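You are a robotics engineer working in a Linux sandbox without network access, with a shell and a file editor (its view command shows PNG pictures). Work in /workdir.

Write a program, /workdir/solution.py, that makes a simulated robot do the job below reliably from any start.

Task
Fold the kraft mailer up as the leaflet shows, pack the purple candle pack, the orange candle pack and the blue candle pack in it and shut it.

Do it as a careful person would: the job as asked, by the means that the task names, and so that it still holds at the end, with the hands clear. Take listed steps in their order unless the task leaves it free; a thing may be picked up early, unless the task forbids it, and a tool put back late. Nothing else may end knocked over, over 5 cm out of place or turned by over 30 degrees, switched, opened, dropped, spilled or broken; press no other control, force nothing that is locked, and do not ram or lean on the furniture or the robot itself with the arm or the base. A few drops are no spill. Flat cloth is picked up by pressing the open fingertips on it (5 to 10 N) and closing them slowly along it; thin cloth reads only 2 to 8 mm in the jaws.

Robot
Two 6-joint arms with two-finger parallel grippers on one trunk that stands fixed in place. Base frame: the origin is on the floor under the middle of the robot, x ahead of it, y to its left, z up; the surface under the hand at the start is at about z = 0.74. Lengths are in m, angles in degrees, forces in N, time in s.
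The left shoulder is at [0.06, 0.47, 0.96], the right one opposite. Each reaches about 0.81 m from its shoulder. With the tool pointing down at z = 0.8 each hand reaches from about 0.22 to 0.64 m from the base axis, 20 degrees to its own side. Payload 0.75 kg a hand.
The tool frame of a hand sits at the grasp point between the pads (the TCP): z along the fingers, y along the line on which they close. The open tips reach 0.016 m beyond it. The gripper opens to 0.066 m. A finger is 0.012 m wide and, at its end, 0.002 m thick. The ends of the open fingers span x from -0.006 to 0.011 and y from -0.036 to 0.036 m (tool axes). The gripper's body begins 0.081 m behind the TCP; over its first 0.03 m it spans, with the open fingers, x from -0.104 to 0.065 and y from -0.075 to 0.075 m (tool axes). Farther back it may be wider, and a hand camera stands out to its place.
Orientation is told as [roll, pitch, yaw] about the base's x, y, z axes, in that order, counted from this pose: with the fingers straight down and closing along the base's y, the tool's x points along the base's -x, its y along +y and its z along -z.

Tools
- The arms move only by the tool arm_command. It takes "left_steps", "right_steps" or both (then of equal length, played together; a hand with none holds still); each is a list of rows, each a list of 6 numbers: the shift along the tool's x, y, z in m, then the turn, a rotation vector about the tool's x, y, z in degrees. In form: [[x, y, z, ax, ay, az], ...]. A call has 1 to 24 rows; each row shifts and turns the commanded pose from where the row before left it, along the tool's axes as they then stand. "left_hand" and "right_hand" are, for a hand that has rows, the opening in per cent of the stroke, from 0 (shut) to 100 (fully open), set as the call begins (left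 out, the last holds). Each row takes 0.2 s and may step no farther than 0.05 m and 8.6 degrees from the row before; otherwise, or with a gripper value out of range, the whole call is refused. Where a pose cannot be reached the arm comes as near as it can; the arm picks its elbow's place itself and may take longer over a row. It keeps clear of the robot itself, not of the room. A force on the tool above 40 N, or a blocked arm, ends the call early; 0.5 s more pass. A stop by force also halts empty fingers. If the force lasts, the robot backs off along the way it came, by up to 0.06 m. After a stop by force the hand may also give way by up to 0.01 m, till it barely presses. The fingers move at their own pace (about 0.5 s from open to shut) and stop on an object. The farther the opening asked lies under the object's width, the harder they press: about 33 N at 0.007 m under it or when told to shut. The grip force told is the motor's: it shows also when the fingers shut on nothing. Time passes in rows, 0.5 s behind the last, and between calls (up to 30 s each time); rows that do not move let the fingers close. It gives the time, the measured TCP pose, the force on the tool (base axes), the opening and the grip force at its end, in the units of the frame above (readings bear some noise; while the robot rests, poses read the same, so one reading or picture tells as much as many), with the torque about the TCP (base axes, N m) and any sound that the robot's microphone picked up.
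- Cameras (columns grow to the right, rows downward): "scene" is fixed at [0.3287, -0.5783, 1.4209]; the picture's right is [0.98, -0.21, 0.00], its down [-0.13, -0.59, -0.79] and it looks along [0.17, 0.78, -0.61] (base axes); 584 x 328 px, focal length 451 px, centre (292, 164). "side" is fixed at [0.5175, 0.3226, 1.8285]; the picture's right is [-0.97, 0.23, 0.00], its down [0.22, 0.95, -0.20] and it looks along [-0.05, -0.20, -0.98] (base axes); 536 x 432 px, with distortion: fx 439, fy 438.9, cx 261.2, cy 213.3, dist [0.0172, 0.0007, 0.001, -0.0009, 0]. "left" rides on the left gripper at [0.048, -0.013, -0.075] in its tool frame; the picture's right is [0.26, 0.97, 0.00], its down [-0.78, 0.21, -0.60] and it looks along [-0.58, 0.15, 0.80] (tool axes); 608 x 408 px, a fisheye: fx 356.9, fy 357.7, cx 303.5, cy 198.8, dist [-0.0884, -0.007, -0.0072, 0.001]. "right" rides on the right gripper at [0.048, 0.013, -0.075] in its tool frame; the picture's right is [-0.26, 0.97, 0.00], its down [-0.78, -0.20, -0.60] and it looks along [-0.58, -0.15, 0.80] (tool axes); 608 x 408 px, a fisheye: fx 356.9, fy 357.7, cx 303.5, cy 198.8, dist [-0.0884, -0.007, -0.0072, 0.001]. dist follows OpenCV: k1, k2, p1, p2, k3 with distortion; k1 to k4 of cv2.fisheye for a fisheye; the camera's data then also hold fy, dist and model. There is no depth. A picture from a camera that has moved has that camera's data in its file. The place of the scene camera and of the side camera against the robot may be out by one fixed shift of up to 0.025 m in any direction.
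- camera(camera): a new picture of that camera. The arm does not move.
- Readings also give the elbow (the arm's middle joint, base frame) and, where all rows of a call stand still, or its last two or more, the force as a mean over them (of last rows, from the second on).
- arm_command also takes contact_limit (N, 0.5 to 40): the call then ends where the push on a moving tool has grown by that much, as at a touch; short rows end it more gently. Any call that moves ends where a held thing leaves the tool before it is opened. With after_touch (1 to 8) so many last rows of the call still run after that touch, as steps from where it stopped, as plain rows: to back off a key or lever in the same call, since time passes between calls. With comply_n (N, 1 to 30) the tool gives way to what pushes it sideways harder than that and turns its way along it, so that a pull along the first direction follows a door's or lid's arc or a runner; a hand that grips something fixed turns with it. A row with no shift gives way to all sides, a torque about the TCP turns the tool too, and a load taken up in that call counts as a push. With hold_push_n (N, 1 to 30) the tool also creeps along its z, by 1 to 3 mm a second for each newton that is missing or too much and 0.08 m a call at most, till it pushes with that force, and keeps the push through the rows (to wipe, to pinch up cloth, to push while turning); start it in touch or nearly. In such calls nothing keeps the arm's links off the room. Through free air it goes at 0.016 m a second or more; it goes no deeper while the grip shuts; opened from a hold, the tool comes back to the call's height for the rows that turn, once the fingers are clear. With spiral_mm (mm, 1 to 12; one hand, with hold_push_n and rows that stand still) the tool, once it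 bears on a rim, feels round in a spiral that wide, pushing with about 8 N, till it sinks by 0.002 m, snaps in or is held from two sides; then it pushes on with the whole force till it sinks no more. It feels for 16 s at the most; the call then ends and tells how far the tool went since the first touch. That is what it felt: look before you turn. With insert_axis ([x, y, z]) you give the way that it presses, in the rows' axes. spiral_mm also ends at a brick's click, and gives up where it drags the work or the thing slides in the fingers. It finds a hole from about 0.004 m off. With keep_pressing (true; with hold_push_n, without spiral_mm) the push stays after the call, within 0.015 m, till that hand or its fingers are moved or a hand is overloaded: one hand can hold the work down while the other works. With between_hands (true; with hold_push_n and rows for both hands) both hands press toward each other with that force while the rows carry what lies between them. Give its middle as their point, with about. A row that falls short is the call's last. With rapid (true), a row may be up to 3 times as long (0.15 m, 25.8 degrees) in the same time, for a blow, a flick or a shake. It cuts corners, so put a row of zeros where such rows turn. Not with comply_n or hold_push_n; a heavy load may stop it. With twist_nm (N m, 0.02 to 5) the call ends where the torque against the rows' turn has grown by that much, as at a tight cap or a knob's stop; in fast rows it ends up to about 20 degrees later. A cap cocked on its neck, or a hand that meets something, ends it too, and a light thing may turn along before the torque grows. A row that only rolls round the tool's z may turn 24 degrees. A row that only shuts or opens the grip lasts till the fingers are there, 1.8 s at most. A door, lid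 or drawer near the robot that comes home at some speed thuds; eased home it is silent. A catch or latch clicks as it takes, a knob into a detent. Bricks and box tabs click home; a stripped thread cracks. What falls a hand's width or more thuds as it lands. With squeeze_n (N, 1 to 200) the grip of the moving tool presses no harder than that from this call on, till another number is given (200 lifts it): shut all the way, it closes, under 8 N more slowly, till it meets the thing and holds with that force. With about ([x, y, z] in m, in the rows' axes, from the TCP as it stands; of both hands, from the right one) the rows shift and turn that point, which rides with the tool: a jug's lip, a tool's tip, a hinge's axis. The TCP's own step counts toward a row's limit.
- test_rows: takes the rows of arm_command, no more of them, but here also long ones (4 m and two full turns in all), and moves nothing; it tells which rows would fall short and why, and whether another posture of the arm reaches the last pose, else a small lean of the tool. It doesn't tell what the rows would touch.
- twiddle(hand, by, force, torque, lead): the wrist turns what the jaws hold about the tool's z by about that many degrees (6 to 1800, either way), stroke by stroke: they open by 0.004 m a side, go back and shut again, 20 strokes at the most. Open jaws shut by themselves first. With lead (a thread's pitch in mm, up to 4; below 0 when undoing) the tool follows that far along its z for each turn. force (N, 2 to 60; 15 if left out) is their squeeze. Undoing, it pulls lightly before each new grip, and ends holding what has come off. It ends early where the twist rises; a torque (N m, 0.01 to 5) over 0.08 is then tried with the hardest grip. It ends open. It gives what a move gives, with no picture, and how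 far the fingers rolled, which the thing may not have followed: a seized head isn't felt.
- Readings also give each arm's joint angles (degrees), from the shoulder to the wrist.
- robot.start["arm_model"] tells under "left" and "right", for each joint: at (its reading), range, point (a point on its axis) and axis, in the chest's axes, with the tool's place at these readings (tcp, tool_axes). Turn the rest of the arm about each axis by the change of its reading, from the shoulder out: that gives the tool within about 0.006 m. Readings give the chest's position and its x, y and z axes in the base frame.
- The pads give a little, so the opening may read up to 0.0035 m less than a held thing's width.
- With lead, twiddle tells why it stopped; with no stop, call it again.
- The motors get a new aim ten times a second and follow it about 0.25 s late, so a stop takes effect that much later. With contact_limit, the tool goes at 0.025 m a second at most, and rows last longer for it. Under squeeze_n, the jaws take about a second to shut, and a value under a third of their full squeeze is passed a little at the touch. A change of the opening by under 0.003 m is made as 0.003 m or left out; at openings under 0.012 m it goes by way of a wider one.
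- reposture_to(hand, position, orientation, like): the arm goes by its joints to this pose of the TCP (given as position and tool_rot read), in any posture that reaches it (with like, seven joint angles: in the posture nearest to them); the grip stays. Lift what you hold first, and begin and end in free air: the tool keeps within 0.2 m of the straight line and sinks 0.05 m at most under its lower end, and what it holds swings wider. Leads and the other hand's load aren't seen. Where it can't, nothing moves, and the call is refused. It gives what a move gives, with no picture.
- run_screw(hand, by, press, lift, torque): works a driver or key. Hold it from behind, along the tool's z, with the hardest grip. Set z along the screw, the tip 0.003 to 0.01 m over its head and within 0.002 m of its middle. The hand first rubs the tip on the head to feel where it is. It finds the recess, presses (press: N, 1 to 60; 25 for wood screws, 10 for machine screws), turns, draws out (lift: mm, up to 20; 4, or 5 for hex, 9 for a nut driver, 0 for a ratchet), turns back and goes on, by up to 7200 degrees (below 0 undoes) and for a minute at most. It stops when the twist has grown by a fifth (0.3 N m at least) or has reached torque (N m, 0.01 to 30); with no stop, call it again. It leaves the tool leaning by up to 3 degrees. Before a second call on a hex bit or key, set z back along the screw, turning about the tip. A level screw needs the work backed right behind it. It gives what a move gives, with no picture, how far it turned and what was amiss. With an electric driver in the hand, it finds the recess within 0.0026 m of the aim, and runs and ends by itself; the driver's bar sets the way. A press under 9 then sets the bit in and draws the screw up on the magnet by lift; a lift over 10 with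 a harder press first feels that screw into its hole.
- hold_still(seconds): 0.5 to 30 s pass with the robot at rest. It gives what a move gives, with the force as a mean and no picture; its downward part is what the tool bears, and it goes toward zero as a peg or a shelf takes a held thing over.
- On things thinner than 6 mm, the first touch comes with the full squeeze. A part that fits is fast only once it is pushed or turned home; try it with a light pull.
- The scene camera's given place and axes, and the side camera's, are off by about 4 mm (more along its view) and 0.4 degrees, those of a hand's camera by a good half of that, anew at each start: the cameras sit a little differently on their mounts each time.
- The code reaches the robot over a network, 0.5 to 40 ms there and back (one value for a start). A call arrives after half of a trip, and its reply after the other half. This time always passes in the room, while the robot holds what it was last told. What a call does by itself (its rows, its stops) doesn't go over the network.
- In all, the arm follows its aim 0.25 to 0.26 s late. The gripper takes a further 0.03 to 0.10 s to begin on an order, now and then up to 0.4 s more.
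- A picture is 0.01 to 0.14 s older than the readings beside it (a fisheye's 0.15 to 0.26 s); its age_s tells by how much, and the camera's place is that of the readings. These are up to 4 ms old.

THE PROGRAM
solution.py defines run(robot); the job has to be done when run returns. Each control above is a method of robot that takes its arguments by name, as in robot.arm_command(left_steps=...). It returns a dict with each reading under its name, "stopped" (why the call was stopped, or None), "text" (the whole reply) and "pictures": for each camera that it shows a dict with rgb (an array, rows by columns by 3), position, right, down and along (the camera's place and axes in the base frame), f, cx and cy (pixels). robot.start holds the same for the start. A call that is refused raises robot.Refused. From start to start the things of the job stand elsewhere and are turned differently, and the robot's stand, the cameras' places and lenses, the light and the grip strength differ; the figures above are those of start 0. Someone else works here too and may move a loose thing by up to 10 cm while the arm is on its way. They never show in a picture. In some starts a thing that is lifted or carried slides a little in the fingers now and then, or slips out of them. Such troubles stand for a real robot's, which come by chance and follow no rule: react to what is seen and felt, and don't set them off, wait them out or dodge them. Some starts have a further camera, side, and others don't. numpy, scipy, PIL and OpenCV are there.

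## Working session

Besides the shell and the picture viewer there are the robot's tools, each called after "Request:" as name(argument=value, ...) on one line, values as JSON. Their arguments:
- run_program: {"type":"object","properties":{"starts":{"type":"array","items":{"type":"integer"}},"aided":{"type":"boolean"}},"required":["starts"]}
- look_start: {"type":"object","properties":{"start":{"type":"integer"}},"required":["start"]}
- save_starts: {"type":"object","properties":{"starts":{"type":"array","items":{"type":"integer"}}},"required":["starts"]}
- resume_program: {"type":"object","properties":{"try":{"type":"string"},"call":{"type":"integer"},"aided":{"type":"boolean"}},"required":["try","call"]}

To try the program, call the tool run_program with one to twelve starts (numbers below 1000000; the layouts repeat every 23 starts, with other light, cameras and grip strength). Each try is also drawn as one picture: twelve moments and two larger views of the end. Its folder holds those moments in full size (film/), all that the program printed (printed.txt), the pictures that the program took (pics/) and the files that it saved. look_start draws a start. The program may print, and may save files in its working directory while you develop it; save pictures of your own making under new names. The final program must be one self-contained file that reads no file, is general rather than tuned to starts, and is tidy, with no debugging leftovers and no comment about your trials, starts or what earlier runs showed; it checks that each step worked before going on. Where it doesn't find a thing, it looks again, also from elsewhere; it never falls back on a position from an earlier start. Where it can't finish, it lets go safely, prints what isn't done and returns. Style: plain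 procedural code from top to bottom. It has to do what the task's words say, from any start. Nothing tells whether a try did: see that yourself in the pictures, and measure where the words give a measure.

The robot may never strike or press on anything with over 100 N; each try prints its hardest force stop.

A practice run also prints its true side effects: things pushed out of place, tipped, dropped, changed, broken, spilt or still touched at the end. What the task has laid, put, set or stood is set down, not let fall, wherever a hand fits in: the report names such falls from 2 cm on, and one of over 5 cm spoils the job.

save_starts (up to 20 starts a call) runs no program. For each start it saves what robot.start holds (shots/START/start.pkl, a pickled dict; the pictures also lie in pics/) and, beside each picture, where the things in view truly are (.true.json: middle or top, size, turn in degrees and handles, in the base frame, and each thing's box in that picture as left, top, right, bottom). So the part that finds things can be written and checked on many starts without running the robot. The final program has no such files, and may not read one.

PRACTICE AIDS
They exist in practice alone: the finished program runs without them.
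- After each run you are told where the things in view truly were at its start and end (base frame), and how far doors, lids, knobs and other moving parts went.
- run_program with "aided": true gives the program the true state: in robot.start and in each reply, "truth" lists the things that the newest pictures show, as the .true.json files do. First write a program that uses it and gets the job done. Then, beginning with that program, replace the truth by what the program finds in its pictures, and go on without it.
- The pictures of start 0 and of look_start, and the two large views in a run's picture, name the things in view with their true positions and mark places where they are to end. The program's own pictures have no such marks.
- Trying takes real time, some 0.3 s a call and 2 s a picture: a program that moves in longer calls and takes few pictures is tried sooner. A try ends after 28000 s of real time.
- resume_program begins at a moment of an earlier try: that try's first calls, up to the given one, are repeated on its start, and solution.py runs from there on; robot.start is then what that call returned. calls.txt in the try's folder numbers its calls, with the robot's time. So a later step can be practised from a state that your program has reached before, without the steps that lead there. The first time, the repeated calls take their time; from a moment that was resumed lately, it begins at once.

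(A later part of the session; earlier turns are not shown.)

View /workdir/m1.png

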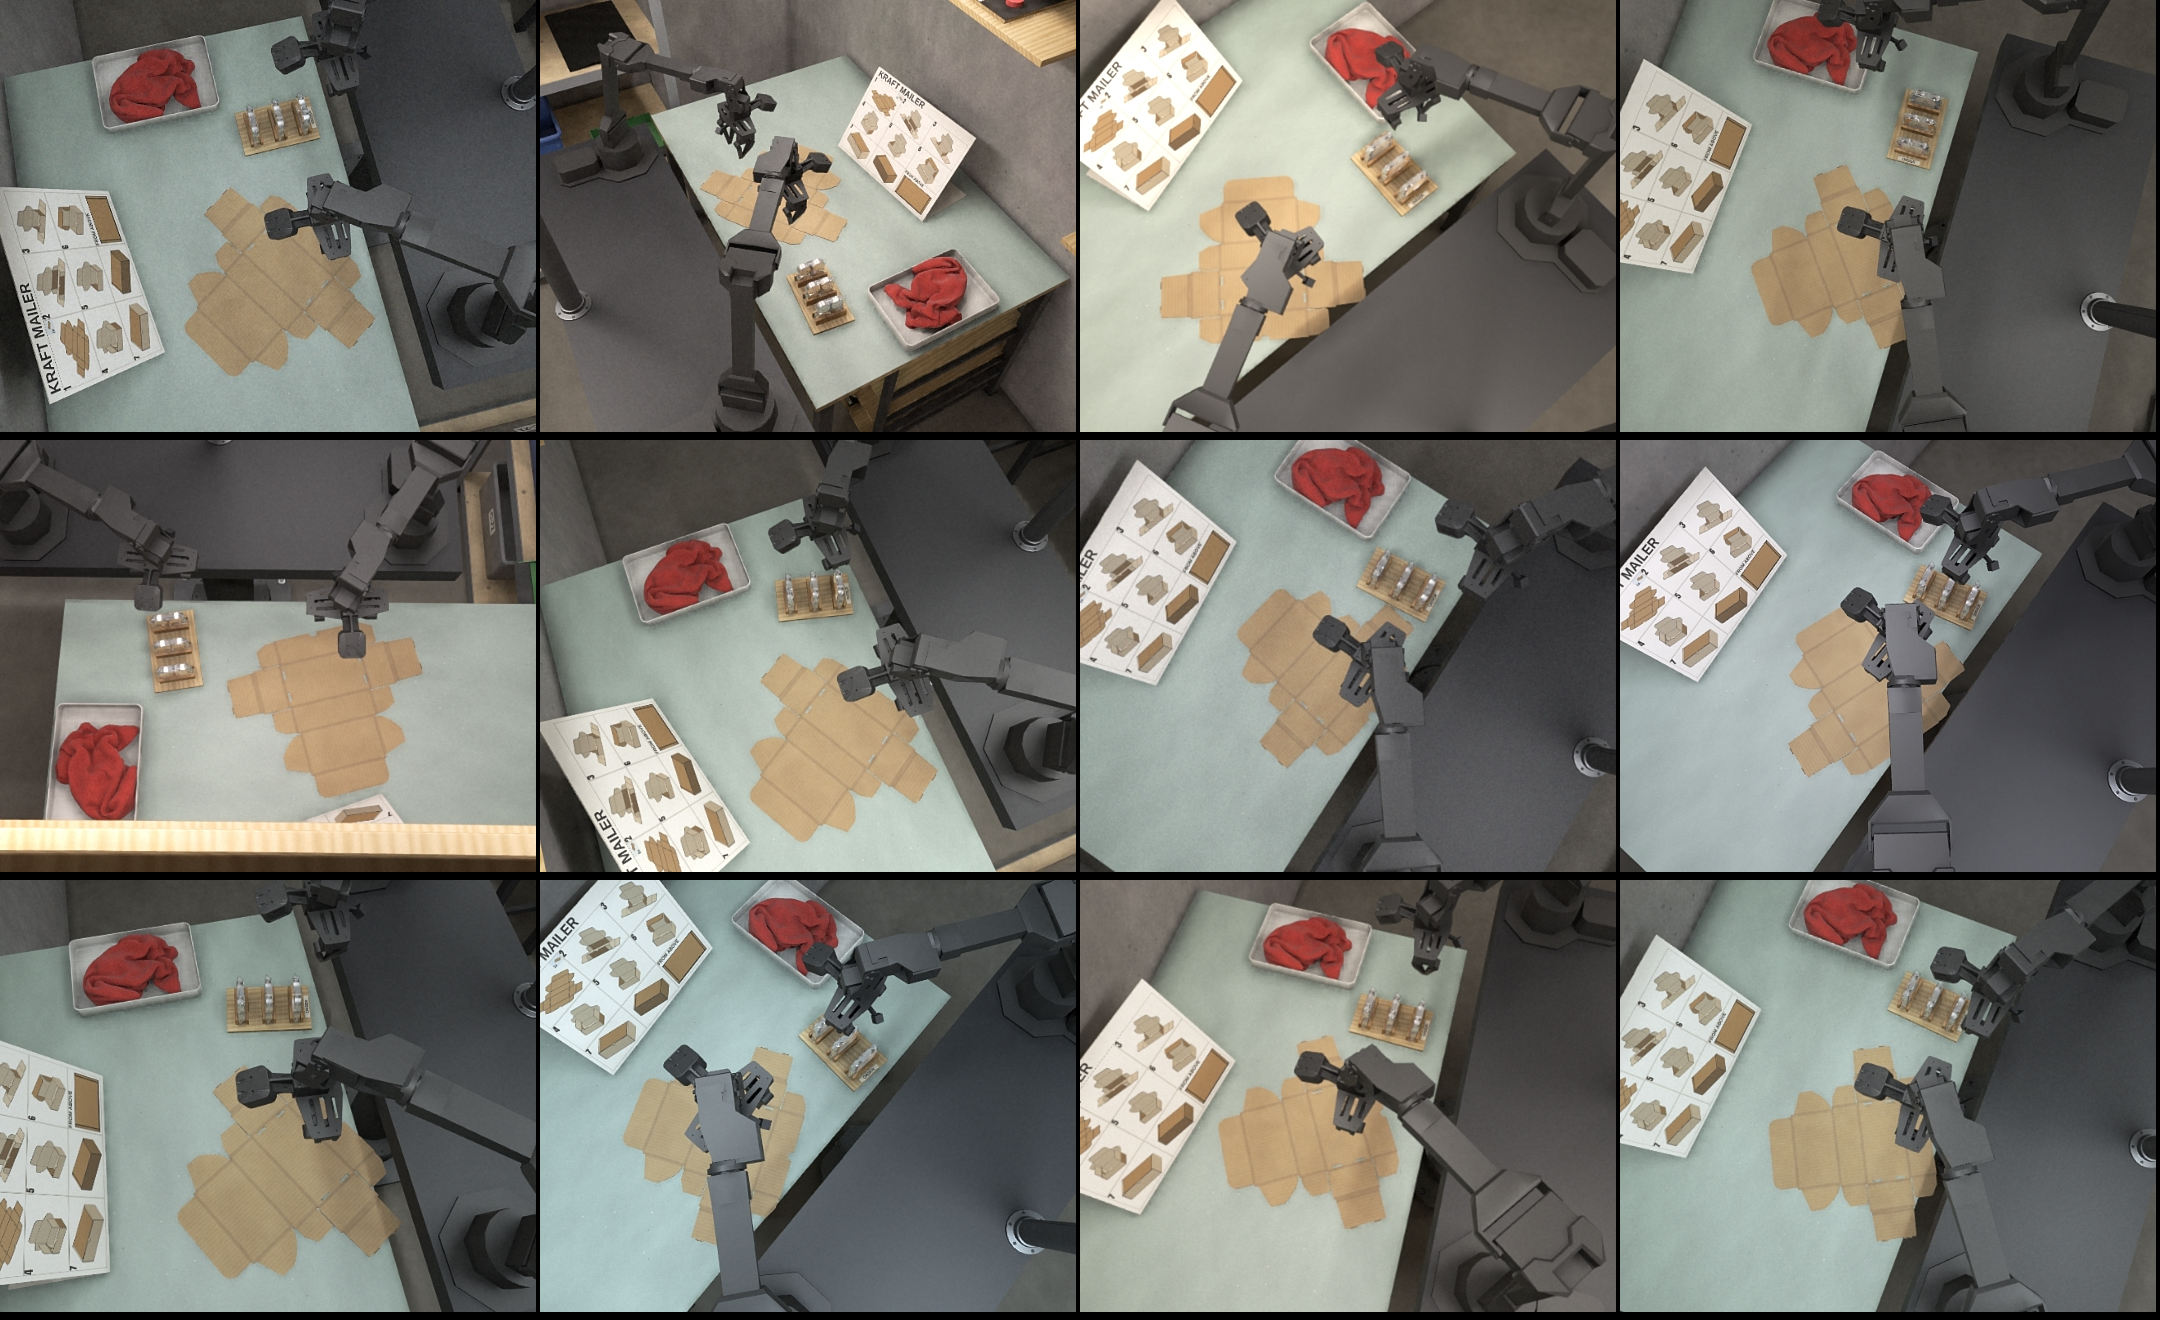

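View /workdir/m2.png

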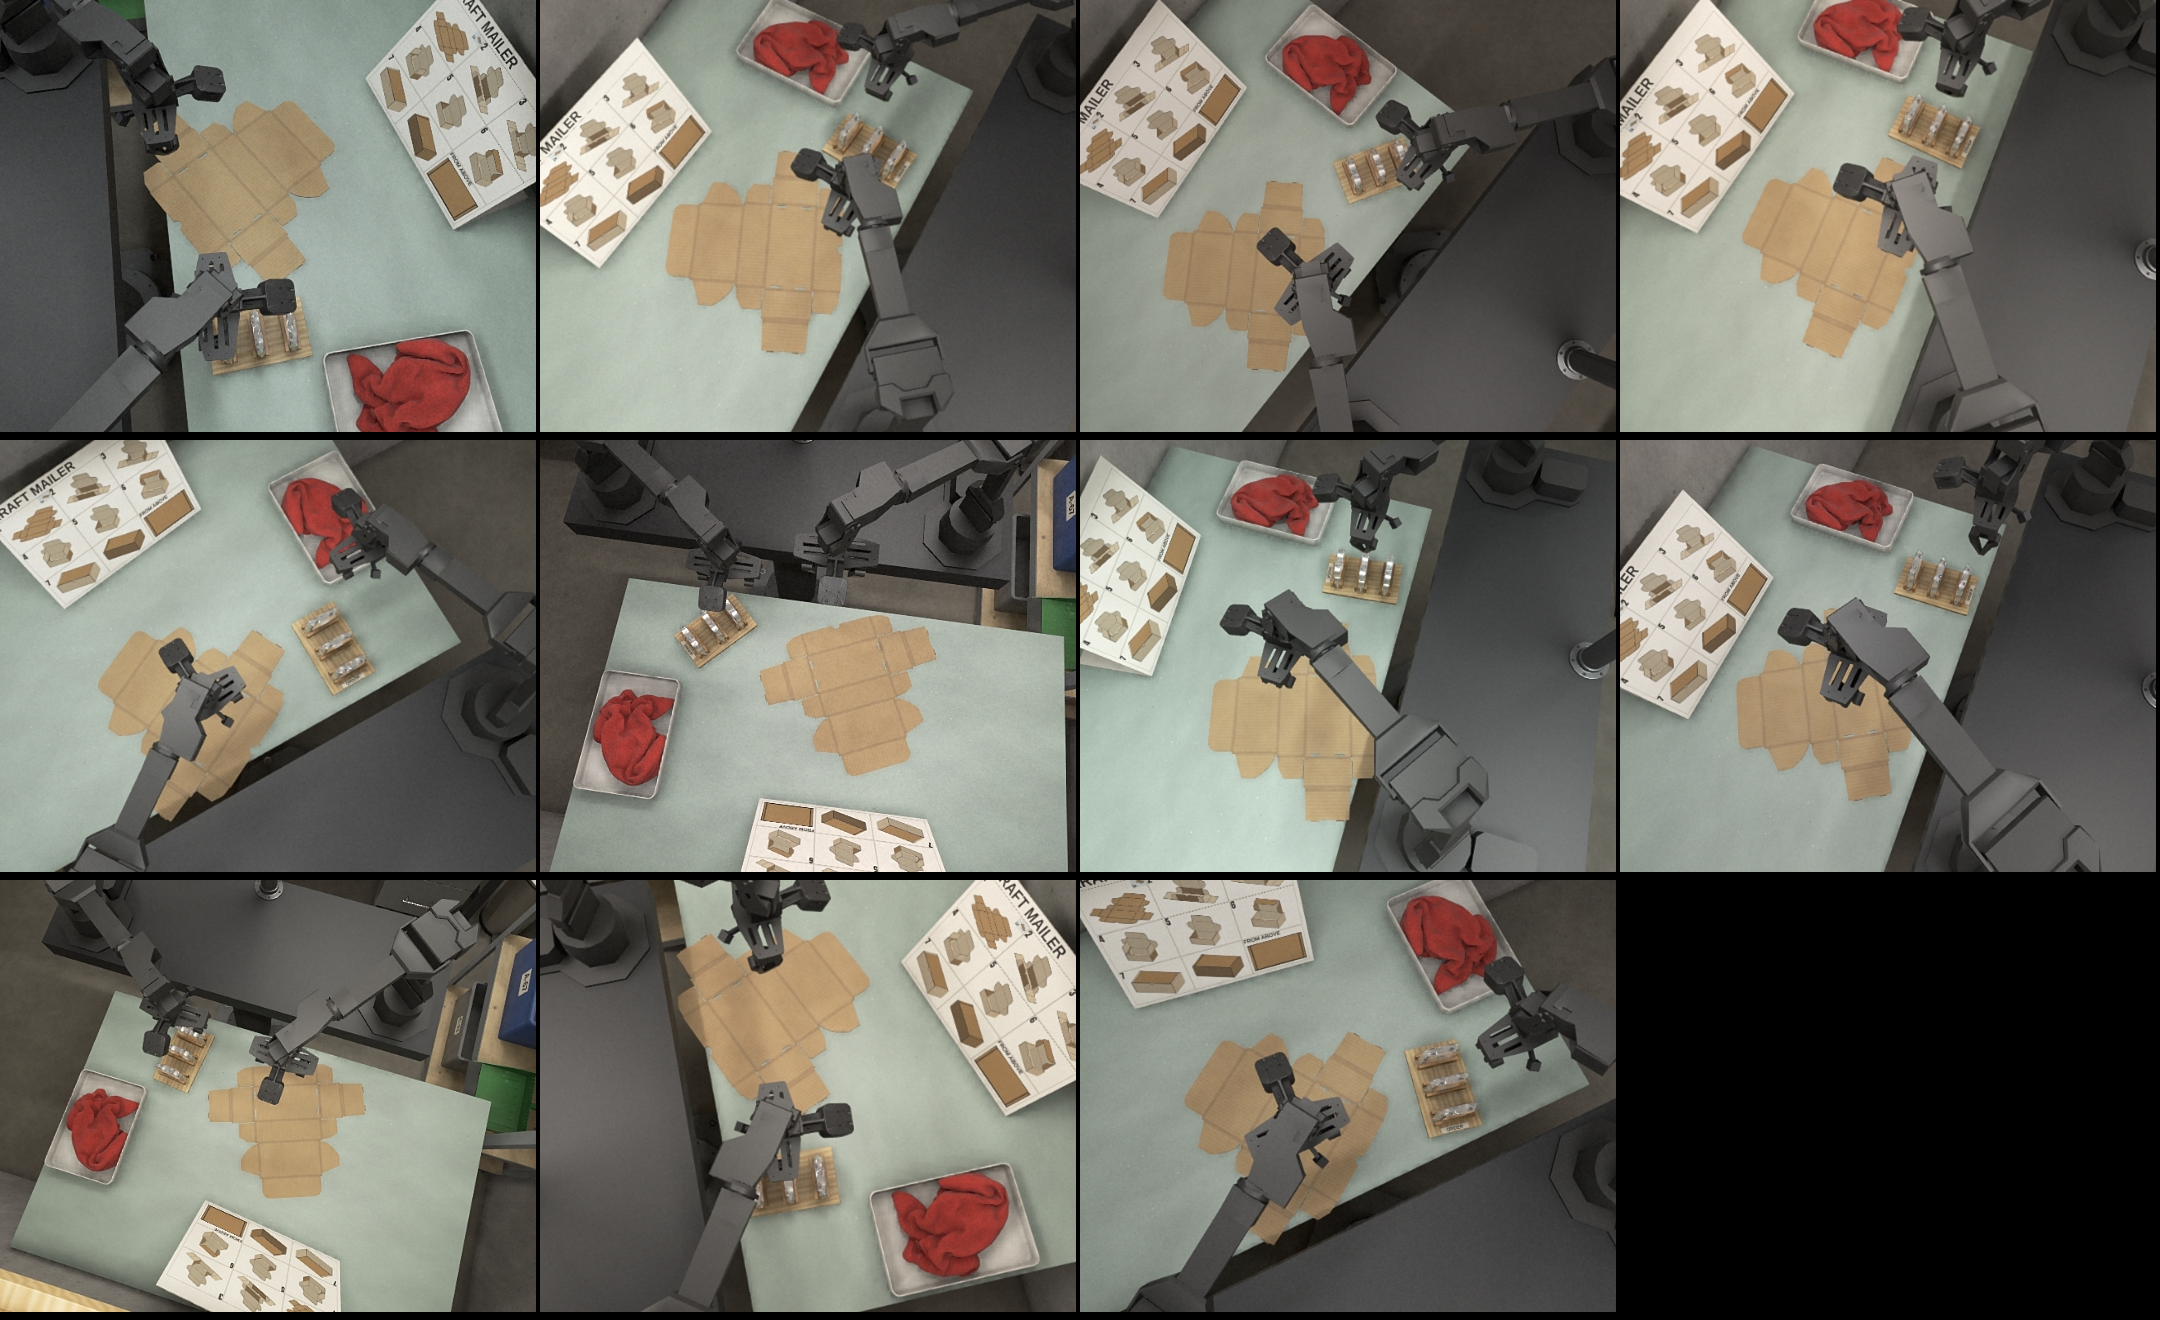

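```bash
cd /workdir; mkdir -p dev; cat > dev/cam.py <<'E'
import numpy as np, cv2, json, pickle, glob
def project(pic,P):
    P=np.asarray(P,float)
    d=P-np.array(pic['position'])
    R=np.array([pic['right'],pic['down'],pic['along']])
    c=d@R.T
    x,y=c[...,0]/c[...,2],c[...,1]/c[...,2]
    k=pic.get('dist');m=pic.get('model')
    if m=='fisheye':
        r=np.hypot(c[...,0],c[...,1])+1e-12;t=np.arctan2(r,c[...,2])
        td=t*(1+k[0]*t**2+k[1]*t**4+k[2]*t**6+k[3]*t**8)
        x,y=c[...,0]/r*td,c[...,1]/r*td
    elif k is not None:
        r2=x*x+y*y;g=1+k[0]*r2+k[1]*r2**2+k[4]*r2**3
        x,y=x*g+2*k[2]*x*y+k[3]*(r2+2*x*x),y*g+k[2]*(r2+2*y*y)+2*k[3]*x*y
    return np.stack([pic['f']*x+pic['cx'],pic.get('fy',pic['f'])*y+pic['cy']],-1)
def ray(pic,uv):
    uv=np.asarray(uv,float).reshape(-1,1,2)
    K=np.array([[pic['f'],0,pic['cx']],[0,pic.get('fy',pic['f']),pic['cy']],[0,0,1]])
    k=pic.get('dist')
    if pic.get('model')=='fisheye': n=cv2.fisheye.undistortPoints(uv,K,np.array(k))
    else: n=cv2.undistortPoints(uv,K,np.array(k if k is not None else [0.]*5))
    n=n.reshape(-1,2)
    R=np.array([pic['right'],pic['down'],pic['along']])
    d=np.c_[n,np.ones(len(n))]@R
    return d/np.linalg.norm(d,axis=1)[:,None]
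def tri(obs):
    A=np.zeros((3,3));b=np.zeros(3)
    for pic,uv in obs:
        d=ray(pic,uv)[0];M=np.eye(3)-np.outer(d,d);A+=M;b+=M@np.array(pic['position'])
    return np.linalg.solve(A,b)
def load(s): return pickle.load(open('/workdir/shots/%d/start.pkl'%s,'rb'))
def truth(s):
    th={}
    for f in glob.glob('/workdir/shots/%d/pics/*.true.json'%s):
        for t in json.load(open(f))['things']:
            k=t['name']
            if k=='candle pack': k+=str(t['centre'])
            th[k]=t
    return th
def loadpic(f):
    p=json.load(open(f[:-4]+'.json')); p['rgb']=cv2.imread(f)[...,::-1].copy(); return p
def rect(pic,c,yaw,x0,x1,y0,y1,res,z=0.743):
    X,Y=np.meshgrid(np.arange(x0,x1,res),np.arange(y1,y0,-res))
    a=np.radians(yaw)
    P=np.stack([c[0]+X*np.cos(a)-Y*np.sin(a),c[1]+X*np.sin(a)+Y*np.cos(a),0*X+z],-1)
    uv=project(pic,P).astype(np.float32)
    return cv2.remap(pic['rgb'],uv[...,0],uv[...,1],cv2.INTER_CUBIC)
E
cat > dev/t1.py <<'E'
import sys; sys.path.insert(0,'/workdir/dev')
from cam import *
d=load(0);sc,sd=d['pictures']['scene'],d['pictures']['side']
for a,b in [((1112,382),(494,1055)),((1420,698),(326,574)),((1304,78),(150,1210))]:
    print(tri([(sc,np.array(a)/3),(sd,np.array(b)/3)]))
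out=[]
for s,c in [(4,'scene'),(5,'scene'),(17,'side'),(7,'scene')]:
    d=load(s);m=truth(s)['kraft mailer']
    im=rect(d['pictures'][c],m['centre'],m['yaw'],-.27,.27,-.15,.31,.00066).copy()
    out.append(im)
cv2.imwrite('/workdir/m1.png',np.vstack([np.hstack(out[:2]),np.hstack(out[2:])])[...,::-1])
for s in range(23):
    d=load(s); print(s,[(k,np.round(p['position'],2).tolist(),round(p['f'])) for k,p in d['pictures'].items() if k in('scene','side')], d['left_position'],d['right_position'], d['pictures']['left']['f'],d['pictures']['left']['rgb'].shape)
E
python3 dev/t1.py
```

```text
[0.75793509 0.37804528 0.75866181]
[ 0.82495143 -0.03356452  0.75659464]
[0.90398595 0.40270384 1.01824338]
0 [('scene', [0.33, -0.58, 1.42], 451), ('side', [0.52, 0.32, 1.83], 439)] [0.3553, 0.2203, 0.9748] [0.2839, -0.048, 1.0372] 356.9 (408, 608, 3)
1 [('scene', [0.63, -0.51, 1.62], 451), ('side', [-0.07, -0.98, 2.13], 591)] [0.323, 0.1443, 1.0323] [0.3258, -0.136, 1.0534] 356.9 (408, 608, 3)
2 [('scene', [0.39, -0.65, 1.63], 431), ('side', [0.04, 0.16, 2.14], 591)] [0.2802, 0.0721, 1.0464] [0.4033, -0.3391, 0.9861] 356.9 (408, 608, 3)
3 [('scene', [-0.19, -1.1, 2.05], 451), ('side', [0.32, 0.05, 1.81], 407)] [0.2888, -0.0016, 0.9973] [0.4478, -0.3856, 0.9715] 356.9 (408, 608, 3)
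4 [('scene', [0.5, -0.41, 1.67], 451), ('side', [0.72, 0.13, 2.19], 591)] [0.3602, 0.2731, 1.051] [0.2764, -0.0832, 1.0419] 356.9 (408, 608, 3)
5 [('scene', [0.12, 0.79, 1.51], 392), ('side', [0.57, 0.35, 1.8], 421)] [0.3428, 0.2399, 1.0438] [0.344, -0.074, 0.9998] 356.9 (408, 608, 3)
6 [('scene', [0.19, 0.84, 1.41], 417), ('side', [0.34, 0.18, 1.8], 413)] [0.3269, 0.1345, 1.0059] [0.2631, -0.1198, 1.0735] 356.9 (408, 608, 3)
7 [('scene', [0.61, 0.76, 1.52], 403), ('side', [0.22, 0.3, 1.78], 411)] [0.3315, 0.1243, 1.0288] [0.3337, -0.1142, 1.0215] 356.9 (408, 608, 3)
8 [('scene', [0.09, 0.77, 1.42], 416), ('side', [0.48, 0.44, 1.73], 467)] [0.3625, 0.2084, 1.0256] [0.2753, -0.0868, 1.0496] 356.9 (408, 608, 3)
9 [('scene', [-0.03, 0.78, 1.41], 394), ('side', [0.2, 0.27, 1.79], 435)] [0.3538, 0.2227, 1.0569] [0.3419, -0.0819, 0.9872] 356.9 (408, 608, 3)
10 [('scene', [-0.03, -0.23, 1.61], 352), ('side', [0.37, 0.49, 1.77], 434)] [0.3917, 0.2328, 0.9763] [0.3315, -0.1205, 1.0023] 356.9 (408, 608, 3)
11 [('scene', [0.06, 0.76, 1.4], 380), ('side', [0.36, 0.26, 1.79], 411)] [0.3202, 0.1505, 1.0456] [0.2779, -0.0763, 1.0449] 356.9 (408, 608, 3)
12 [('scene', [0.14, -0.95, 2.2], 451), ('side', [0.43, -0.31, 1.76], 487)] [0.3285, 0.1313, 1.0083] [0.3729, -0.187, 0.9657] 356.9 (408, 608, 3)
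13 [('scene', [0.09, 0.76, 1.44], 434), ('side', [0.21, 0.52, 2.07], 591)] [0.3189, 0.153, 1.0269] [0.3867, -0.1541, 0.9701] 356.9 (408, 608, 3)
14 [('scene', [0.06, 0.8, 1.46], 377), ('side', [0.35, 0.18, 1.83], 414)] [0.3515, 0.2272, 1.0382] [0.3423, -0.0822, 1.0109] 356.9 (408, 608, 3)
15 [('scene', [0.02, 0.78, 1.38], 434), ('side', [0.29, 0.29, 1.76], 428)] [0.315, 0.1613, 1.0401] [0.327, -0.1326, 1.0139] 356.9 (408, 608, 3)
16 [('scene', [0.36, -0.86, 1.84], 451), ('side', [0.18, 0.06, 2.15], 591)] [0.3471, 0.0633, 1.0273] [0.4556, -0.3441, 0.9923] 356.9 (408, 608, 3)
17 [('scene', [0.37, 0.7, 1.58], 326), ('side', [0.68, 0.12, 1.78], 385)] [0.3255, 0.1382, 1.0566] [0.3399, -0.0903, 0.9663] 356.9 (408, 608, 3)
18 [('scene', [0.35, -0.62, 1.4], 451), ('side', [0.25, 0.49, 1.78], 432)] [0.3971, 0.2483, 1.0021] [0.3441, -0.0746, 0.9967] 356.9 (408, 608, 3)
19 [('scene', [0.01, -0.29, 1.59], 327), ('side', [0.27, 0.48, 1.73], 420)] [0.3789, 0.2763, 1.0726] [0.2785, -0.0781, 1.0643] 356.9 (408, 608, 3)
20 [('scene', [-0.03, 0.75, 1.94], 451), ('side', [0.6, 0.21, 1.81], 347)] [0.3649, 0.2025, 0.9748] [0.3476, -0.0498, 0.9954] 356.9 (408, 608, 3)
21 [('scene', [0.25, -0.96, 1.54], 451), ('side', [0.38, -0.17, 1.8], 490)] [0.3851, 0.2685, 1.0261] [0.348, -0.0478, 0.9639] 356.9 (408, 608, 3)
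22 [('scene', [-0.07, -0.79, 1.79], 451), ('side', [0.25, 0.02, 1.79], 487)] [0.3514, 0.0321, 0.9925] [0.3455, -0.3607, 0.9805] 356.9 (408, 608, 3)
```

View /workdir/m1.png

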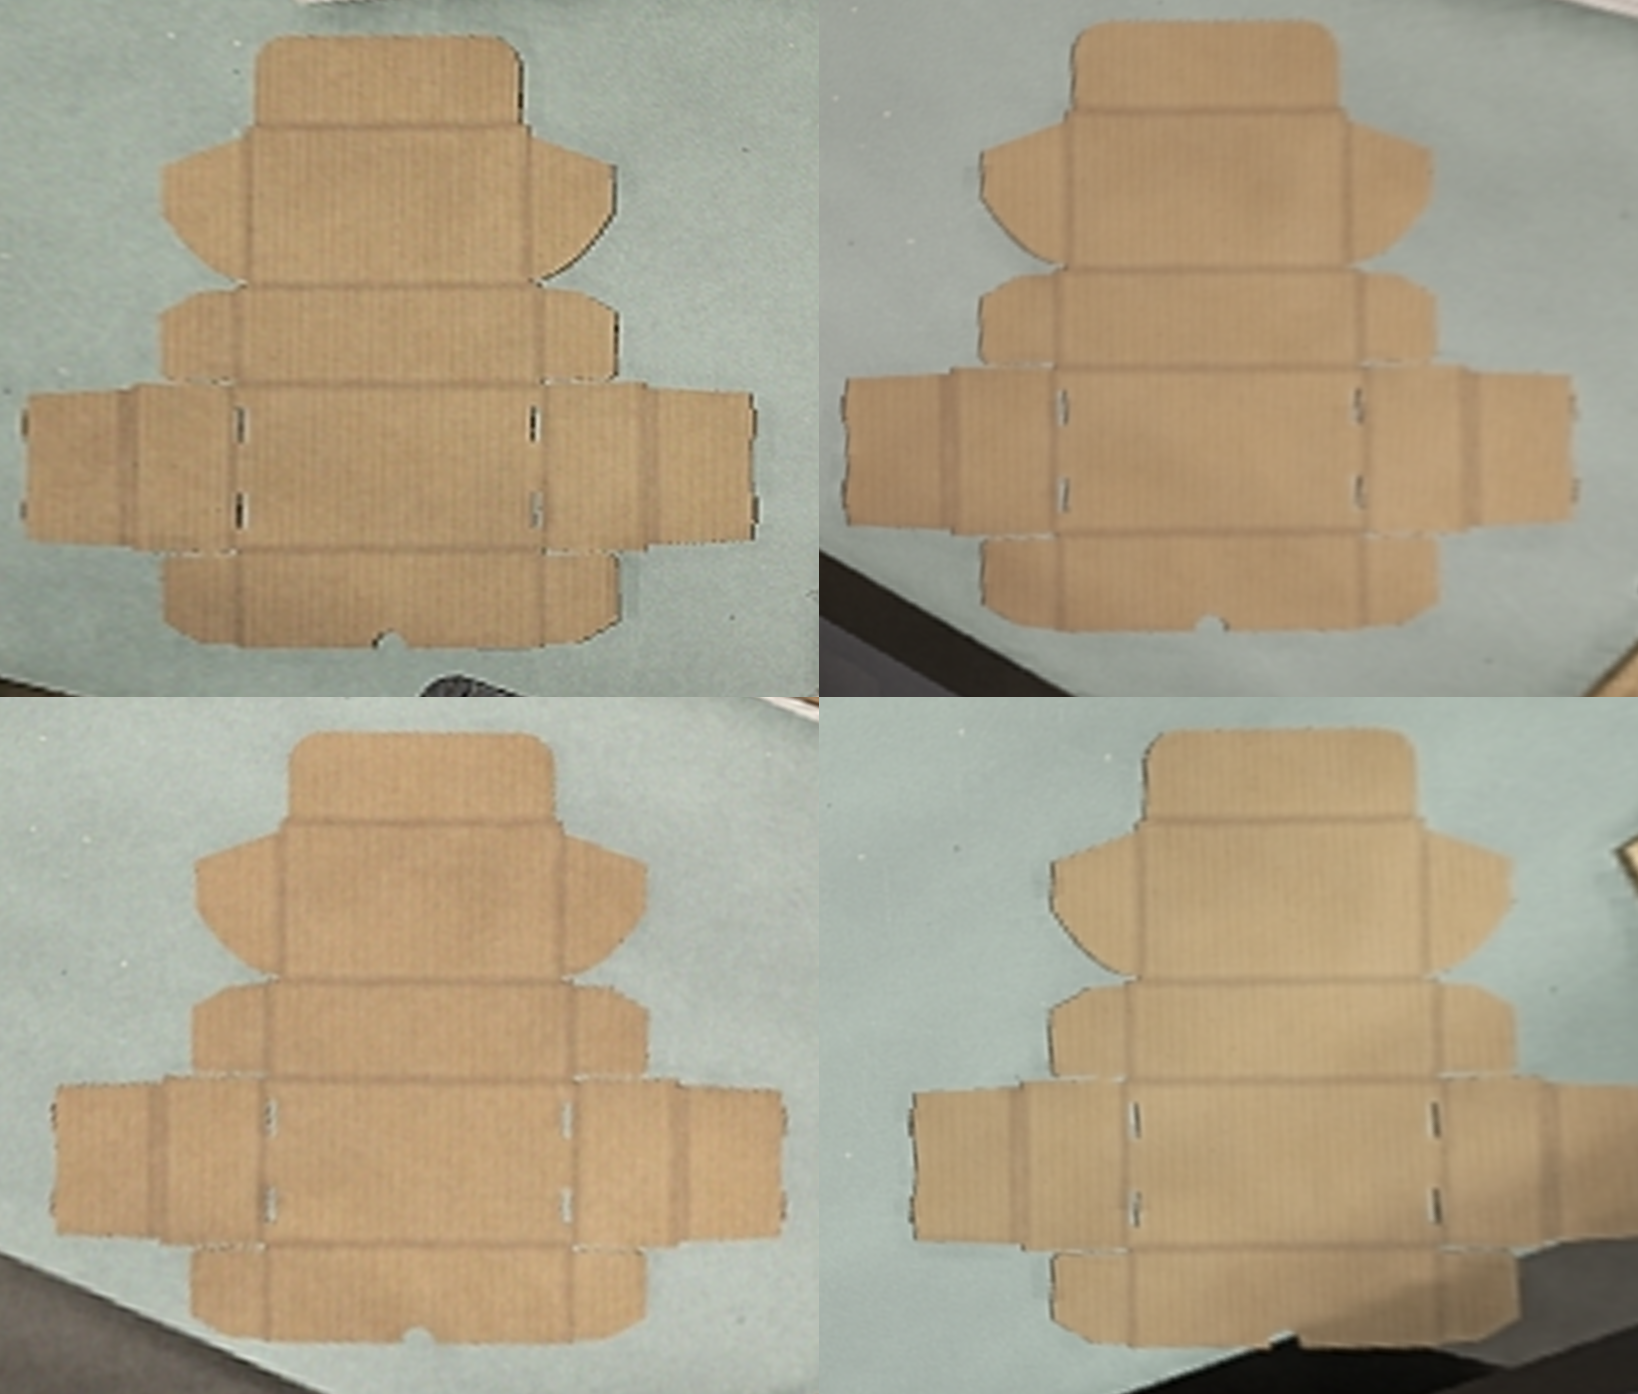

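```bash
cd /workdir; cat > solution.py <<'E'
import numpy as np, os, sys, time
from scipy.spatial.transform import Rotation as Rot
R0=np.diag([-1.,1,-1])
def rot(rpy): return Rot.from_euler('xyz',rpy,degrees=True).as_matrix()@R0
def run(robot):
    print(os.getcwd(), os.path.exists('/workdir/dev/cam.py'))
    cmd={h:(np.array(robot.start[h+'_position']),rot(robot.start[h+'_tool_rot'])) for h in('left','right')}
    def move(h,p,rpy,step=.03,**kw):
        p0,Ra=cmd[h];Rb=rot(rpy);p=np.array(p,float)
        rv=Rot.from_matrix(Ra.T@Rb).as_rotvec()
        n=int(max(1,np.ceil(np.linalg.norm(p-p0)/step),np.ceil(np.degrees(np.linalg.norm(rv))/8)))
        rows=[];R=Ra
        for i in range(n):
            rows.append(list(R.T@(p-p0)/n)+list(np.degrees(rv)/n));R=R@Rot.from_rotvec(rv/n).as_matrix()
        t=time.time()
        r=robot.arm_command(**{h+'_steps':rows},**kw)
        cmd[h]=(p,Rb)
        print(h,p,rpy,'->',r[h+'_position'],r[h+'_tool_rot'],r[h+'_contact_force'],r['clock'],r['stopped'],list(r['pictures']),round(time.time()-t,2))
        return r
    r=move('left',[.45,.22,1.0],[0,0,0])
    print(r['text'])
    print(r.keys())
    r=move('left',[.62,.2,.97],[0,-24,0])
    r=robot.camera(camera='left')
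    print(r['text'],r.keys())
    for t in r.get('truth',[]): print(t)
    r=move('left',[.68,.26,.97],[0,-24,10]);r=robot.camera(camera='left')
    r=move('left',[.68,.12,.97],[0,-24,10]);r=robot.camera(camera='left')
    r=move('left',[.68,.12,.88],[0,-24,10]);r=robot.camera(camera='left')
    r=move('left',[.66,.26,.88],[0,-24,10]);r=robot.camera(camera='left')
    r=move('left',[.45,.26,.95],[0,20,30]);r=robot.camera(camera='left')
    for i in range(3):
        r=move('left',[.45,.26,.85],[0,0,30])
        r=move('left',[.45,.26,.95],[0,0,30])
    for i in range(3):
        r=move('left',[.45,.26,.95],[0,0,30],left_hand=0)
    r=robot.camera(camera='left')
    r=robot.camera(camera='side')
    r=robot.camera(camera='scene')
    print(r['truth'])
    open('test.txt','w').write('x')
E
```

```text
(no output)
```

Request:
run_program(starts=[0], aided=true)

```text
start 0: the program ran to its end; ended at 21 s after 25 calls; force stops 0; side effects: none; picture: runs/003_start0/film.png
truly, at the start (base frame, m): kraft mailer middle [0.428, 0.267, 0.741], turned -56.0 degrees; candle pack middle [0.304, -0.091, 0.787], turned -89.0 degrees; kraft mailer inside top [0.431, 0.269, 0.743], turned -56.0 degrees; candle pack middle [0.368, -0.09, 0.787], turned -89.0 degrees; candle pack middle [0.432, -0.089, 0.787], turned -89.0 degrees; kraft mailer front wall middle [0.356, 0.218, 0.741], turned to 0.0 degrees (shut 90.0, open 0.0); kraft mailer left front ear middle [0.288, 0.322, 0.741], turned to -0.0 degrees (shut 90.0, open 0.0); kraft mailer right front ear middle [0.427, 0.117, 0.741], turned to -0.0 degrees (shut 90.0, open 0.0); kraft mailer left outer wall middle [0.352, 0.379, 0.741], turned to -0.0 degrees (shut 90.0, open 0.0); kraft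 mailer right outer wall middle [0.504, 0.154, 0.741], turned to -0.0 degrees (shut 90.0, open 0.0); kraft mailer back wall middle [0.5, 0.315, 0.741], turned to -0.0 degrees (shut 90.0, open 0.0); kraft mailer left wall top middle [0.332, 0.409, 0.741], turned to 0.0 degrees (shut 90.0, open 0.0); order rack middle [0.368, -0.09, 0.756], turned -89.0 degrees; kraft mailer right wall top middle [0.524, 0.124, 0.741], turned to 0.0 degrees (shut 90.0, open 0.0); kraft mailer left back ear middle [0.429, 0.417, 0.741], turned to 0.0 degrees (shut 90.0, open 0.0); kraft mailer right back ear middle [0.568, 0.212, 0.741], turned to 0.0 degrees (shut 90.0, open 0.0)
truly, at the end (base frame, m): kraft mailer middle [0.428, 0.267, 0.741], turned -56.0 degrees; candle pack middle [0.304, -0.091, 0.787], turned -89.0 degrees; kraft mailer inside top [0.431, 0.269, 0.743], turned -56.0 degrees; candle pack middle [0.368, -0.09, 0.787], turned -89.0 degrees; candle pack middle [0.432, -0.089, 0.787], turned -89.0 degrees; kraft mailer left back ear middle [0.429, 0.417, 0.741], turned to 0.0 degrees (shut 90.0, open 0.0); kraft mailer left outer wall middle [0.352, 0.379, 0.741], turned to -0.0 degrees (shut 90.0, open 0.0); kraft mailer left lid wing middle [0.505, 0.459, 0.741], turned to 0.0 degrees (shut 90.0, open 0.0); kraft mailer back wall middle [0.5, 0.315, 0.741], turned to -0.0 degrees (shut 90.0, open 0.0); kraft mailer left wall top middle [0.332, 0.409, 0.741], turned to 0.0 degrees (shut 90.0, open 0.0); kraft mailer left inner wall middle [0.312, 0.438, 0.741], turned to 0.0 degrees (shut 90.0, open 0.0); kraft mailer lid middle [0.57, 0.363, 0.741], turned to -0.0 degrees (shut 90.0, open 0.0); kraft mailer left front ear middle [0.288, 0.322, 0.741], turned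 to -0.0 degrees (shut 90.0, open 0.0); kraft mailer front wall middle [0.356, 0.218, 0.741], turned to 0.0 degrees (shut 90.0, open 0.0); kraft mailer tuck flap middle [0.637, 0.408, 0.741], turned to -0.0 degrees (shut 90.0, open 0.0); kraft mailer right back ear middle [0.568, 0.212, 0.741], turned to 0.0 degrees (shut 90.0, open 0.0)
truly, parts that move: kraft mailer front wall turns from 90 (shut) to 0 (open) degrees: 0 at the start, 0 to 0 on the way, 0 at the end; kraft mailer left front ear turns from 90 (shut) to 0 (open) degrees: -0 at the start, -0 to -0 on the way, -0 at the end; kraft mailer right front ear turns from 90 (shut) to 0 (open) degrees: -0 at the start, -0 to -0 on the way, -0 at the end; kraft mailer left outer wall turns from 90 (shut) to 0 (open) degrees: -0 at the start, -0 to -0 on the way, -0 at the end; kraft mailer right outer wall turns from 90 (shut) to 0 (open) degrees: -0 at the start, -0 to -0 on the way, -0 at the end; kraft mailer back wall turns from 90 (shut) to 0 (open) degrees: -0 at the start, -0 to -0 on the way, -0 at the end; kraft mailer left wall top turns from 90 (shut) to 0 (open) degrees: 0 at the start, 0 to 0 on the way, 0 at the end; kraft mailer right wall top turns from 90 (shut) to 0 (open) degrees: 0 at the start, 0 to 0 on the way, 0 at the end
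size': [0.08, 0.075, 0.017], 'yaw': -89.0, 'tilt': 90, 'foot_top_z': [0.749, 0.824]}, {'name': 'candle pack', 'centre': [0.432, -0.089, 0.787], 'size': [0.08, 0.075, 0.017], 'yaw': -89.0, 'tilt': 90, 'foot_top_z': [0.749, 0.824]}, {'name': 'kraft mailer left back ear', 'centre': [0.429, 0.417, 0.741], 'handles': [[0.416, 0.43, 0.741]], 'moves': 'turns', 'axis': [0.83, 0.56, 0.0], 'pivot': [0.444, 0.398, 0.741], 'now': 0.0, 'shut_open': [90.0, 0.0]}, {'name': 'kraft mailer left outer wall', 'centre': [0.352, 0.379, 0.741], 'moves': 'turns', 'axis': [0.83, 0.56, 0.0], 'pivot': [0.37, 0.352, 0.741], 'now': -0.0, 'shut_open': [90.0, 0.0]}, {'name': 'kraft mailer left lid wing', 'centre': [0.505, 0.459, 0.741], 'handles': [[0.5, 0.485, 0.741]], 'moves': 'turns', 'axis': [0.83, 0.56, 0.0], 'pivot': [0.517, 0.438, 0.741], 'now': 0.0, 'shut_open': [90.0, 0.0]}, {'name': 'kraft mailer back wall', 'centre': [0.5, 0.315, 0.741], 'moves': 'turns', 'axis': [0.56, -0.83, 0.0], 'pivot': [0.473, 0.297, 0.741], 'now': -0.0, 'shut_open': [90.0, 0.0]}, {'name': 'kraft mailer left wall top', 'centre': [0.332, 0.409, 0.741], 'moves': 'turns', 'axis': [0.83, 0.56, 0.0], 'pivot': [0.334, 0.406, 0.741], 'now': 0.0, 'shut_open': [90.0, 0.0]}, {'name': 'kraft mailer left inner wall', 'centre': [0.312, 0.438, 0.741], 'handles': [[0.298, 0.458, 0.741]], 'moves': 'turns', 'axis': [0.83, 0.56, 0.0], 'pivot': [0.33, 0.412, 0.741], 'now': 0.0, 'shut_open': [90.0, 0.0]}, {'name': 'kraft mailer lid', 'centre': [0.57, 0.363, 0.741], 'moves': 'turns', 'axis': [0.56, -0.83, 0.0], 'pivot': [0.527, 0.333, 0.741], 'now': -0.0, 'shut_open': [90.0, 0.0]}, {'name': 'kraft mailer left front ear', 'centre': [0.288, 0.322, 0.741], 'handles': [[0.281, 0.339, 0.741]], 'moves': 'turns', 'axis': [0.83, 0.56, 0.0], 'pivot':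 [0.3, 0.301, 0.741], 'now': -0.0, 'shut_open': [90.0, 0.0]}, {'name': 'kraft mailer front wall', 'centre': [0.356, 0.218, 0.741], 'moves': 'turns', 'axis': [-0.56, 0.83, 0.0], 'pivot': [0.383, 0.237, 0.741], 'now': 0.0, 'shut_open': [90.0, 0.0]}, {'name': 'kraft mailer tuck flap', 'centre': [0.637, 0.408, 0.741], 'handles': [[0.655, 0.42, 0.741]], 'moves': 'turns', 'axis': [0.56, -0.83, 0.0], 'pivot': [0.613, 0.392, 0.741], 'now': -0.0, 'shut_open': [90.0, 0.0]}, {'name': 'kraft mailer right back ear', 'centre': [0.568, 0.212, 0.741], 'handles': [[0.575, 0.195, 0.741]], 'moves': 'turns', 'axis': [-0.83, -0.56, 0.0], 'pivot': [0.556, 0.233, 0.741], 'now': 0.0, 'shut_open': [90.0, 0.0]}]
```

```bash
cd /workdir; ls -R runs/003_start0 | head -80; cut -c1-400 runs/003_start0/printed.txt; cat runs/003_start0/calls.txt | cut -c1-200 | head
```

```text
runs/003_start0:
calls.txt
film
film.png
pics
printed.txt
solution.py
test.txt

runs/003_start0/film:
00_0s.png
01_5s.png
02_5s.png
03_10s.png
04_10s.png
05_15s.png
06_15s.png
07_21s.png
08_21s.png
09_21s.png
10_21s.png
11_21s.png

runs/003_start0/pics:
000_left.json
000_left.png
000_right.json
000_right.png
000_scene.json
000_scene.png
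000_side.json
000_side.png
003_left.json
003_left.png
005_left.json
005_left.png
008_left.json
008_left.png
010_left.json
010_left.png
012_left.json
012_left.png
014_left.json
014_left.png
027_left.json
027_left.png
028_side.json
028_side.png
029_scene.json
029_scene.png
/workdir/runs/003_start0 True
left [0.45 0.22 1.  ] [0, 0, 0] -> [0.4464, 0.221, 1.0] [0.0, 0.5, 0.0] [-9.1, 5.0, -3.4] 1.4 None [] 0.79
clock: 1.4
left_position: [0.4464, 0.221, 1.0]
left_tool_rot: [0.0, 0.5, 0.0]
left_contact_force: [-9.1, 5.0, -3.4]
left_wrist_torque: [0.11, 0.03, 0.1]
left_finger_gap: 0.066
left_gripper_force: 0.1
left_joint angles: [32.7, 20.7, 0.0, 73.1, 0.3, 86.6, 32.6]
left_elbow: [0.1961, 0.3831, 1.22]
right_position: [0.284, -0.0479, 1.0372]
right_tool_rot: [-1.0, 0.6, 0.4]
right_contact_force: [2.7, 5.4, 2.2]
right_wrist_torque: [-0.07, 0.07, 0.0]
right_finger_gap: 0.066
right_gripper_force: 0.1
right_joint angles: [62.0, 25.7, 0.0, 58.1, 0.1, 97.4, 61.5]
right_elbow: [0.1458, -0.3081, 1.205]
left joints allow a turn about the tool's z of: [200.0, -140.0]
chest position: [-0.0001, 0.0, 0.96]
chest axes: [[1.0, 0.0, 0.0], [0.0, 1.0, 0.0], [0.0, 0.0, 1.0]]
dict_keys(['stopped', 'text', 'clock', 'left_position', 'left_tool_rot', 'left_contact_force', 'left_wrist_torque', 'left_finger_gap', 'left_gripper_force', 'left_joint angles', 'left_elbow', 'right_position', 'right_tool_rot', 'right_contact_force', 'right_wrist_torque', 'right_finger_gap', 'right_gripper_force', 'right_joint angles', 'right_elbow', "left joints allow a turn about the tool's z of
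left [0.62 0.2  0.97] [0, -24, 0] -> [0.6153, 0.1959, 0.9672] [-0.1, -23.0, 0.2] [-15.1, 7.5, -2.8] 3.1 None [] 1.03
taken dict_keys(['stopped', 'text', 'taken', 'truth', 'pictures'])
{'name': 'kraft mailer', 'centre': [0.428, 0.267, 0.741], 'size': [0.206, 0.108, 0.003], 'yaw': -56.0, 'tilt': 0, 'foot_top_z': [0.74, 0.743]}
{'name': 'candle pack', 'centre': [0.304, -0.091, 0.787], 'size': [0.08, 0.075, 0.017], 'yaw': -89.0, 'tilt': 90, 'foot_top_z': [0.749, 0.824]}
{'name': 'kraft mailer inside', 'top': [0.431, 0.269, 0.743], 'size': [0.162, 0.081], 'yaw': -56.0}
{'name': 'candle pack', 'centre': [0.368, -0.09, 0.787], 'size': [0.08, 0.075, 0.017], 'yaw': -89.0, 'tilt': 90, 'foot_top_z': [0.749, 0.824]}
{'name': 'candle pack', 'centre': [0.432, -0.089, 0.787], 'size': [0.08, 0.075, 0.017], 'yaw': -89.0, 'tilt': 90, 'foot_top_z': [0.749, 0.824]}
{'name': 'kraft mailer right back ear', 'centre': [0.568, 0.212, 0.741], 'handles': [[0.575, 0.195, 0.741]], 'moves': 'turns', 'axis': [-0.83, -0.56, 0.0], 'pivot': [0.556, 0.233, 0.741], 'now': 0.0, 'shut_open': [90.0, 0.0]}
{'name': 'kraft mailer right lid wing', 'centre': [0.635, 0.267, 0.741], 'handles': [[0.657, 0.253, 0.741]], 'moves': 'turns', 'axis': [-0.83, -0.56, 0.0], 'pivot': [0.62, 0.286, 0.741], 'now': 0.0, 'shut_open': [90.0, 0.0]}
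{'name': 'kraft mailer right wall top', 'centre': [0.524, 0.124, 0.741], 'moves': 'turns', 'axis': [-0.83, -0.56, 0.0], 'pivot': [0.522, 0.127, 0.741], 'now': 0.0, 'shut_open': [90.0, 0.0]}
{'name': 'kraft mailer right outer wall', 'centre': [0.504, 0.154, 0.741], 'moves': 'turns', 'axis': [-0.83, -0.56, 0.0], 'pivot': [0.486, 0.181, 0.741], 'now': -0.0, 'shut_open': [90.0, 0.0]}
{'name': 'kraft mailer right inner wall', 'centre': [0.544, 0.095, 0.741], 'handles': [[0.558, 0.075, 0.741]], 'moves': 'turns', 'axis': [-0.83, -0.56, 0.0], 'pivot': [0.526, 0.122, 0.741], 'now': 0.0, 'shut_open': [90.0, 0.0]}
{'name': 'kraft mailer back wall', 'centre': [0.5, 0.315, 0.741], 'moves': 'turns', 'axis': [0.56, -0.83, 0.0], 'pivot': [0.473, 0.297, 0.741], 'now': -0.0, 'shut_open': [90.0, 0.0]}
{'name': 'kraft mailer lid', 'centre': [0.57, 0.363, 0.741], 'moves': 'turns', 'axis': [0.56, -0.83, 0.0], 'pivot': [0.527, 0.333, 0.741], 'now': -0.0, 'shut_open': [90.0, 0.0]}
{'name': 'mailer leaflet', 'centre': [0.885, 0.206, 0.873], 'size': [0.42, 0.193, 0.265], 'yaw': -81.0, 'tilt': 0, 'foot_top_z': [0.74, 1.005]}
{'name': 'order rack', 'centre': [0.368, -0.09, 0.756], 'size': [0.12, 0.2, 0.033], 'yaw': -89.0, 'tilt': 0, 'foot_top_z': [0.74, 0.773]}
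{'name': 'kraft mailer right front ear', 'centre': [0.427, 0.117, 0.741], 'handles': [[0.44, 0.104, 0.741]], 'moves': 'turns', 'axis': [-0.83, -0.56, 0.0], 'pivot': [0.412, 0.135, 0.741], 'now': -0.0, 'shut_open': [90.0, 0.0]}
{'name': 'kraft mailer tuck flap', 'centre': [0.637, 0.408, 0.741], 'handles': [[0.655, 0.42, 0.741]], 'moves': 'turns', 'axis': [0.56, -0.83, 0.0], 'pivot': [0.613, 0.392, 0.741], 'now': -0.0, 'shut_open': [90.0, 0.0]}
left [0.68 0.26 0.97] [0, -24, 10] -> [0.6607, 0.2411, 0.9648] [-0.1, -22.9, 7.3] [-6.5, 3.0, 0.7] 4.3 None [] 0.84
left [0.68 0.12 0.97] [0, -24, 10] -> [0.6624, 0.2387, 0.9656] [-0.3, -23.5, 7.1] [1.3, 0.1, -0.6] 5.0 None [] 0.57
left [0.68 0.12 0.88] [0, -24, 10] -> [0.6623, 0.2375, 0.8679] [0.2, -22.6, 6.8] [17.2, -8.2, -1.7] 6.3 None [] 0.9
left [0.66 0.26 0.88] [0, -24, 10] -> [0.6468, 0.3782, 0.863] [-0.3, -22.4, 7.6] [13.7, -3.7, -3.0] 7.8 None [] 1.14
left [0.45 0.26 0.95] [0, 20, 30] -> [0.4378, 0.3873, 0.942] [-0.3, 20.4, 26.1] [10.3, -1.5, 0.1] 10.0 None [] 1.54
left [0.45 0.26 0.85] [0, 0, 30] -> [0.4367, 0.3894, 0.8468] [-0.3, 0.9, 27.2] [5.8, 0.0, -1.0] 11.4 None [] 0.97
left [0.45 0.26 0.95] [0, 0, 30] -> [0.4346, 0.39, 0.9385] [0.1, 1.3, 26.9] [-0.4, -0.6, -3.6] 12.7 None [] 0.91
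left [0.45 0.26 0.85] [0, 0, 30] -> [0.4384, 0.3894, 0.8523] [-0.9, -0.1, 27.2] [1.8, -0.4, 2.9] 14.0 None [] 0.93
left [0.45 0.26 0.95] [0, 0, 30] -> [0.4334, 0.3902, 0.941] [0.1, 1.3, 26.9] [0.9, 0.8, -4.8] 15.4 None [] 0.94
left [0.45 0.26 0.85] [0, 0, 30] -> [0.4379, 0.3894, 0.8525] [-0.9, -0.1, 27.2] [1.0, -0.3, 2.6] 16.7 None [] 0.96
left [0.45 0.26 0.95] [0, 0, 30] -> [0.4336, 0.3898, 0.9392] [0.1, 1.3, 27.0] [0.3, 0.7, -4.7] 18.0 None [] 0.86
left [0.45 0.26 0.95] [0, 0, 30] -> [0.4336, 0.3895, 0.9402] [0.1, 1.3, 27.0] [0.9, 0.2, -3.4] 19.2 None [] 0.71
left [0.45 0.26 0.95] [0, 0, 30] -> [0.4338, 0.3895, 0.9404] [0.1, 1.3, 27.0] [2.5, -0.6, -4.4] 19.9 None [] 0.48
left [0.45 0.26 0.95] [0, 0, 30] -> [0.4339, 0.3895, 0.9405] [0.0, 1.2, 27.0] [2.1, 0.1, -3.6] 20.6 None [] 0.48
[{'name': 'kraft mailer', 'centre': [0.428, 0.267, 0.741], 'size': [0.206, 0.108, 0.003], 'yaw': -56.0, 'tilt': 0, 'foot_top_z': [0.74, 0.743]}, {'name': 'candle pack', 'centre': [0.304, -0.091, 0.787], 'size': [0.08, 0.075, 0.017], 'yaw': -89.0, 'tilt': 90, 'foot_top_z': [0.749, 0.824]}, {'name': 'kraft mailer inside', 'top': [0.431, 0.269, 0.743], 'size': [0.162, 0.081], 'yaw': -56.0}, {'name': 
1 1.4 s arm_command
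2 3.1 s arm_command
3 3.1 s camera
4 4.3 s arm_command
5 4.3 s camera
6 5.0 s arm_command
7 5.0 s camera
8 6.3 s arm_command
9 6.3 s camera
10 7.8 s arm_command
```

```bash
cd /workdir; python3 -c "
from PIL import Image
ims=[Image.open('runs/003_start0/pics/%s_left.png'%s) for s in ['003','005','010','012']]
W=Image.new('RGB',(912*2,612*2))
for i,m in enumerate(ims): W.paste(m.rotate(180).resize((912,612),Image.LANCZOS),(912*(i%2),612*(i//2)))
W.save('m1.png')
ims=[Image.open('runs/003_start0/pics/%s_left.png'%s) for s in ['014','027']]
W=Image.new('RGB',(912*2,612))
for i,m in enumerate(ims): W.paste(m.resize((912,612),Image.LANCZOS),(912*(i%2),612*(i//2)))
W.save('m2.png')
"
```

```text
(no output)
```

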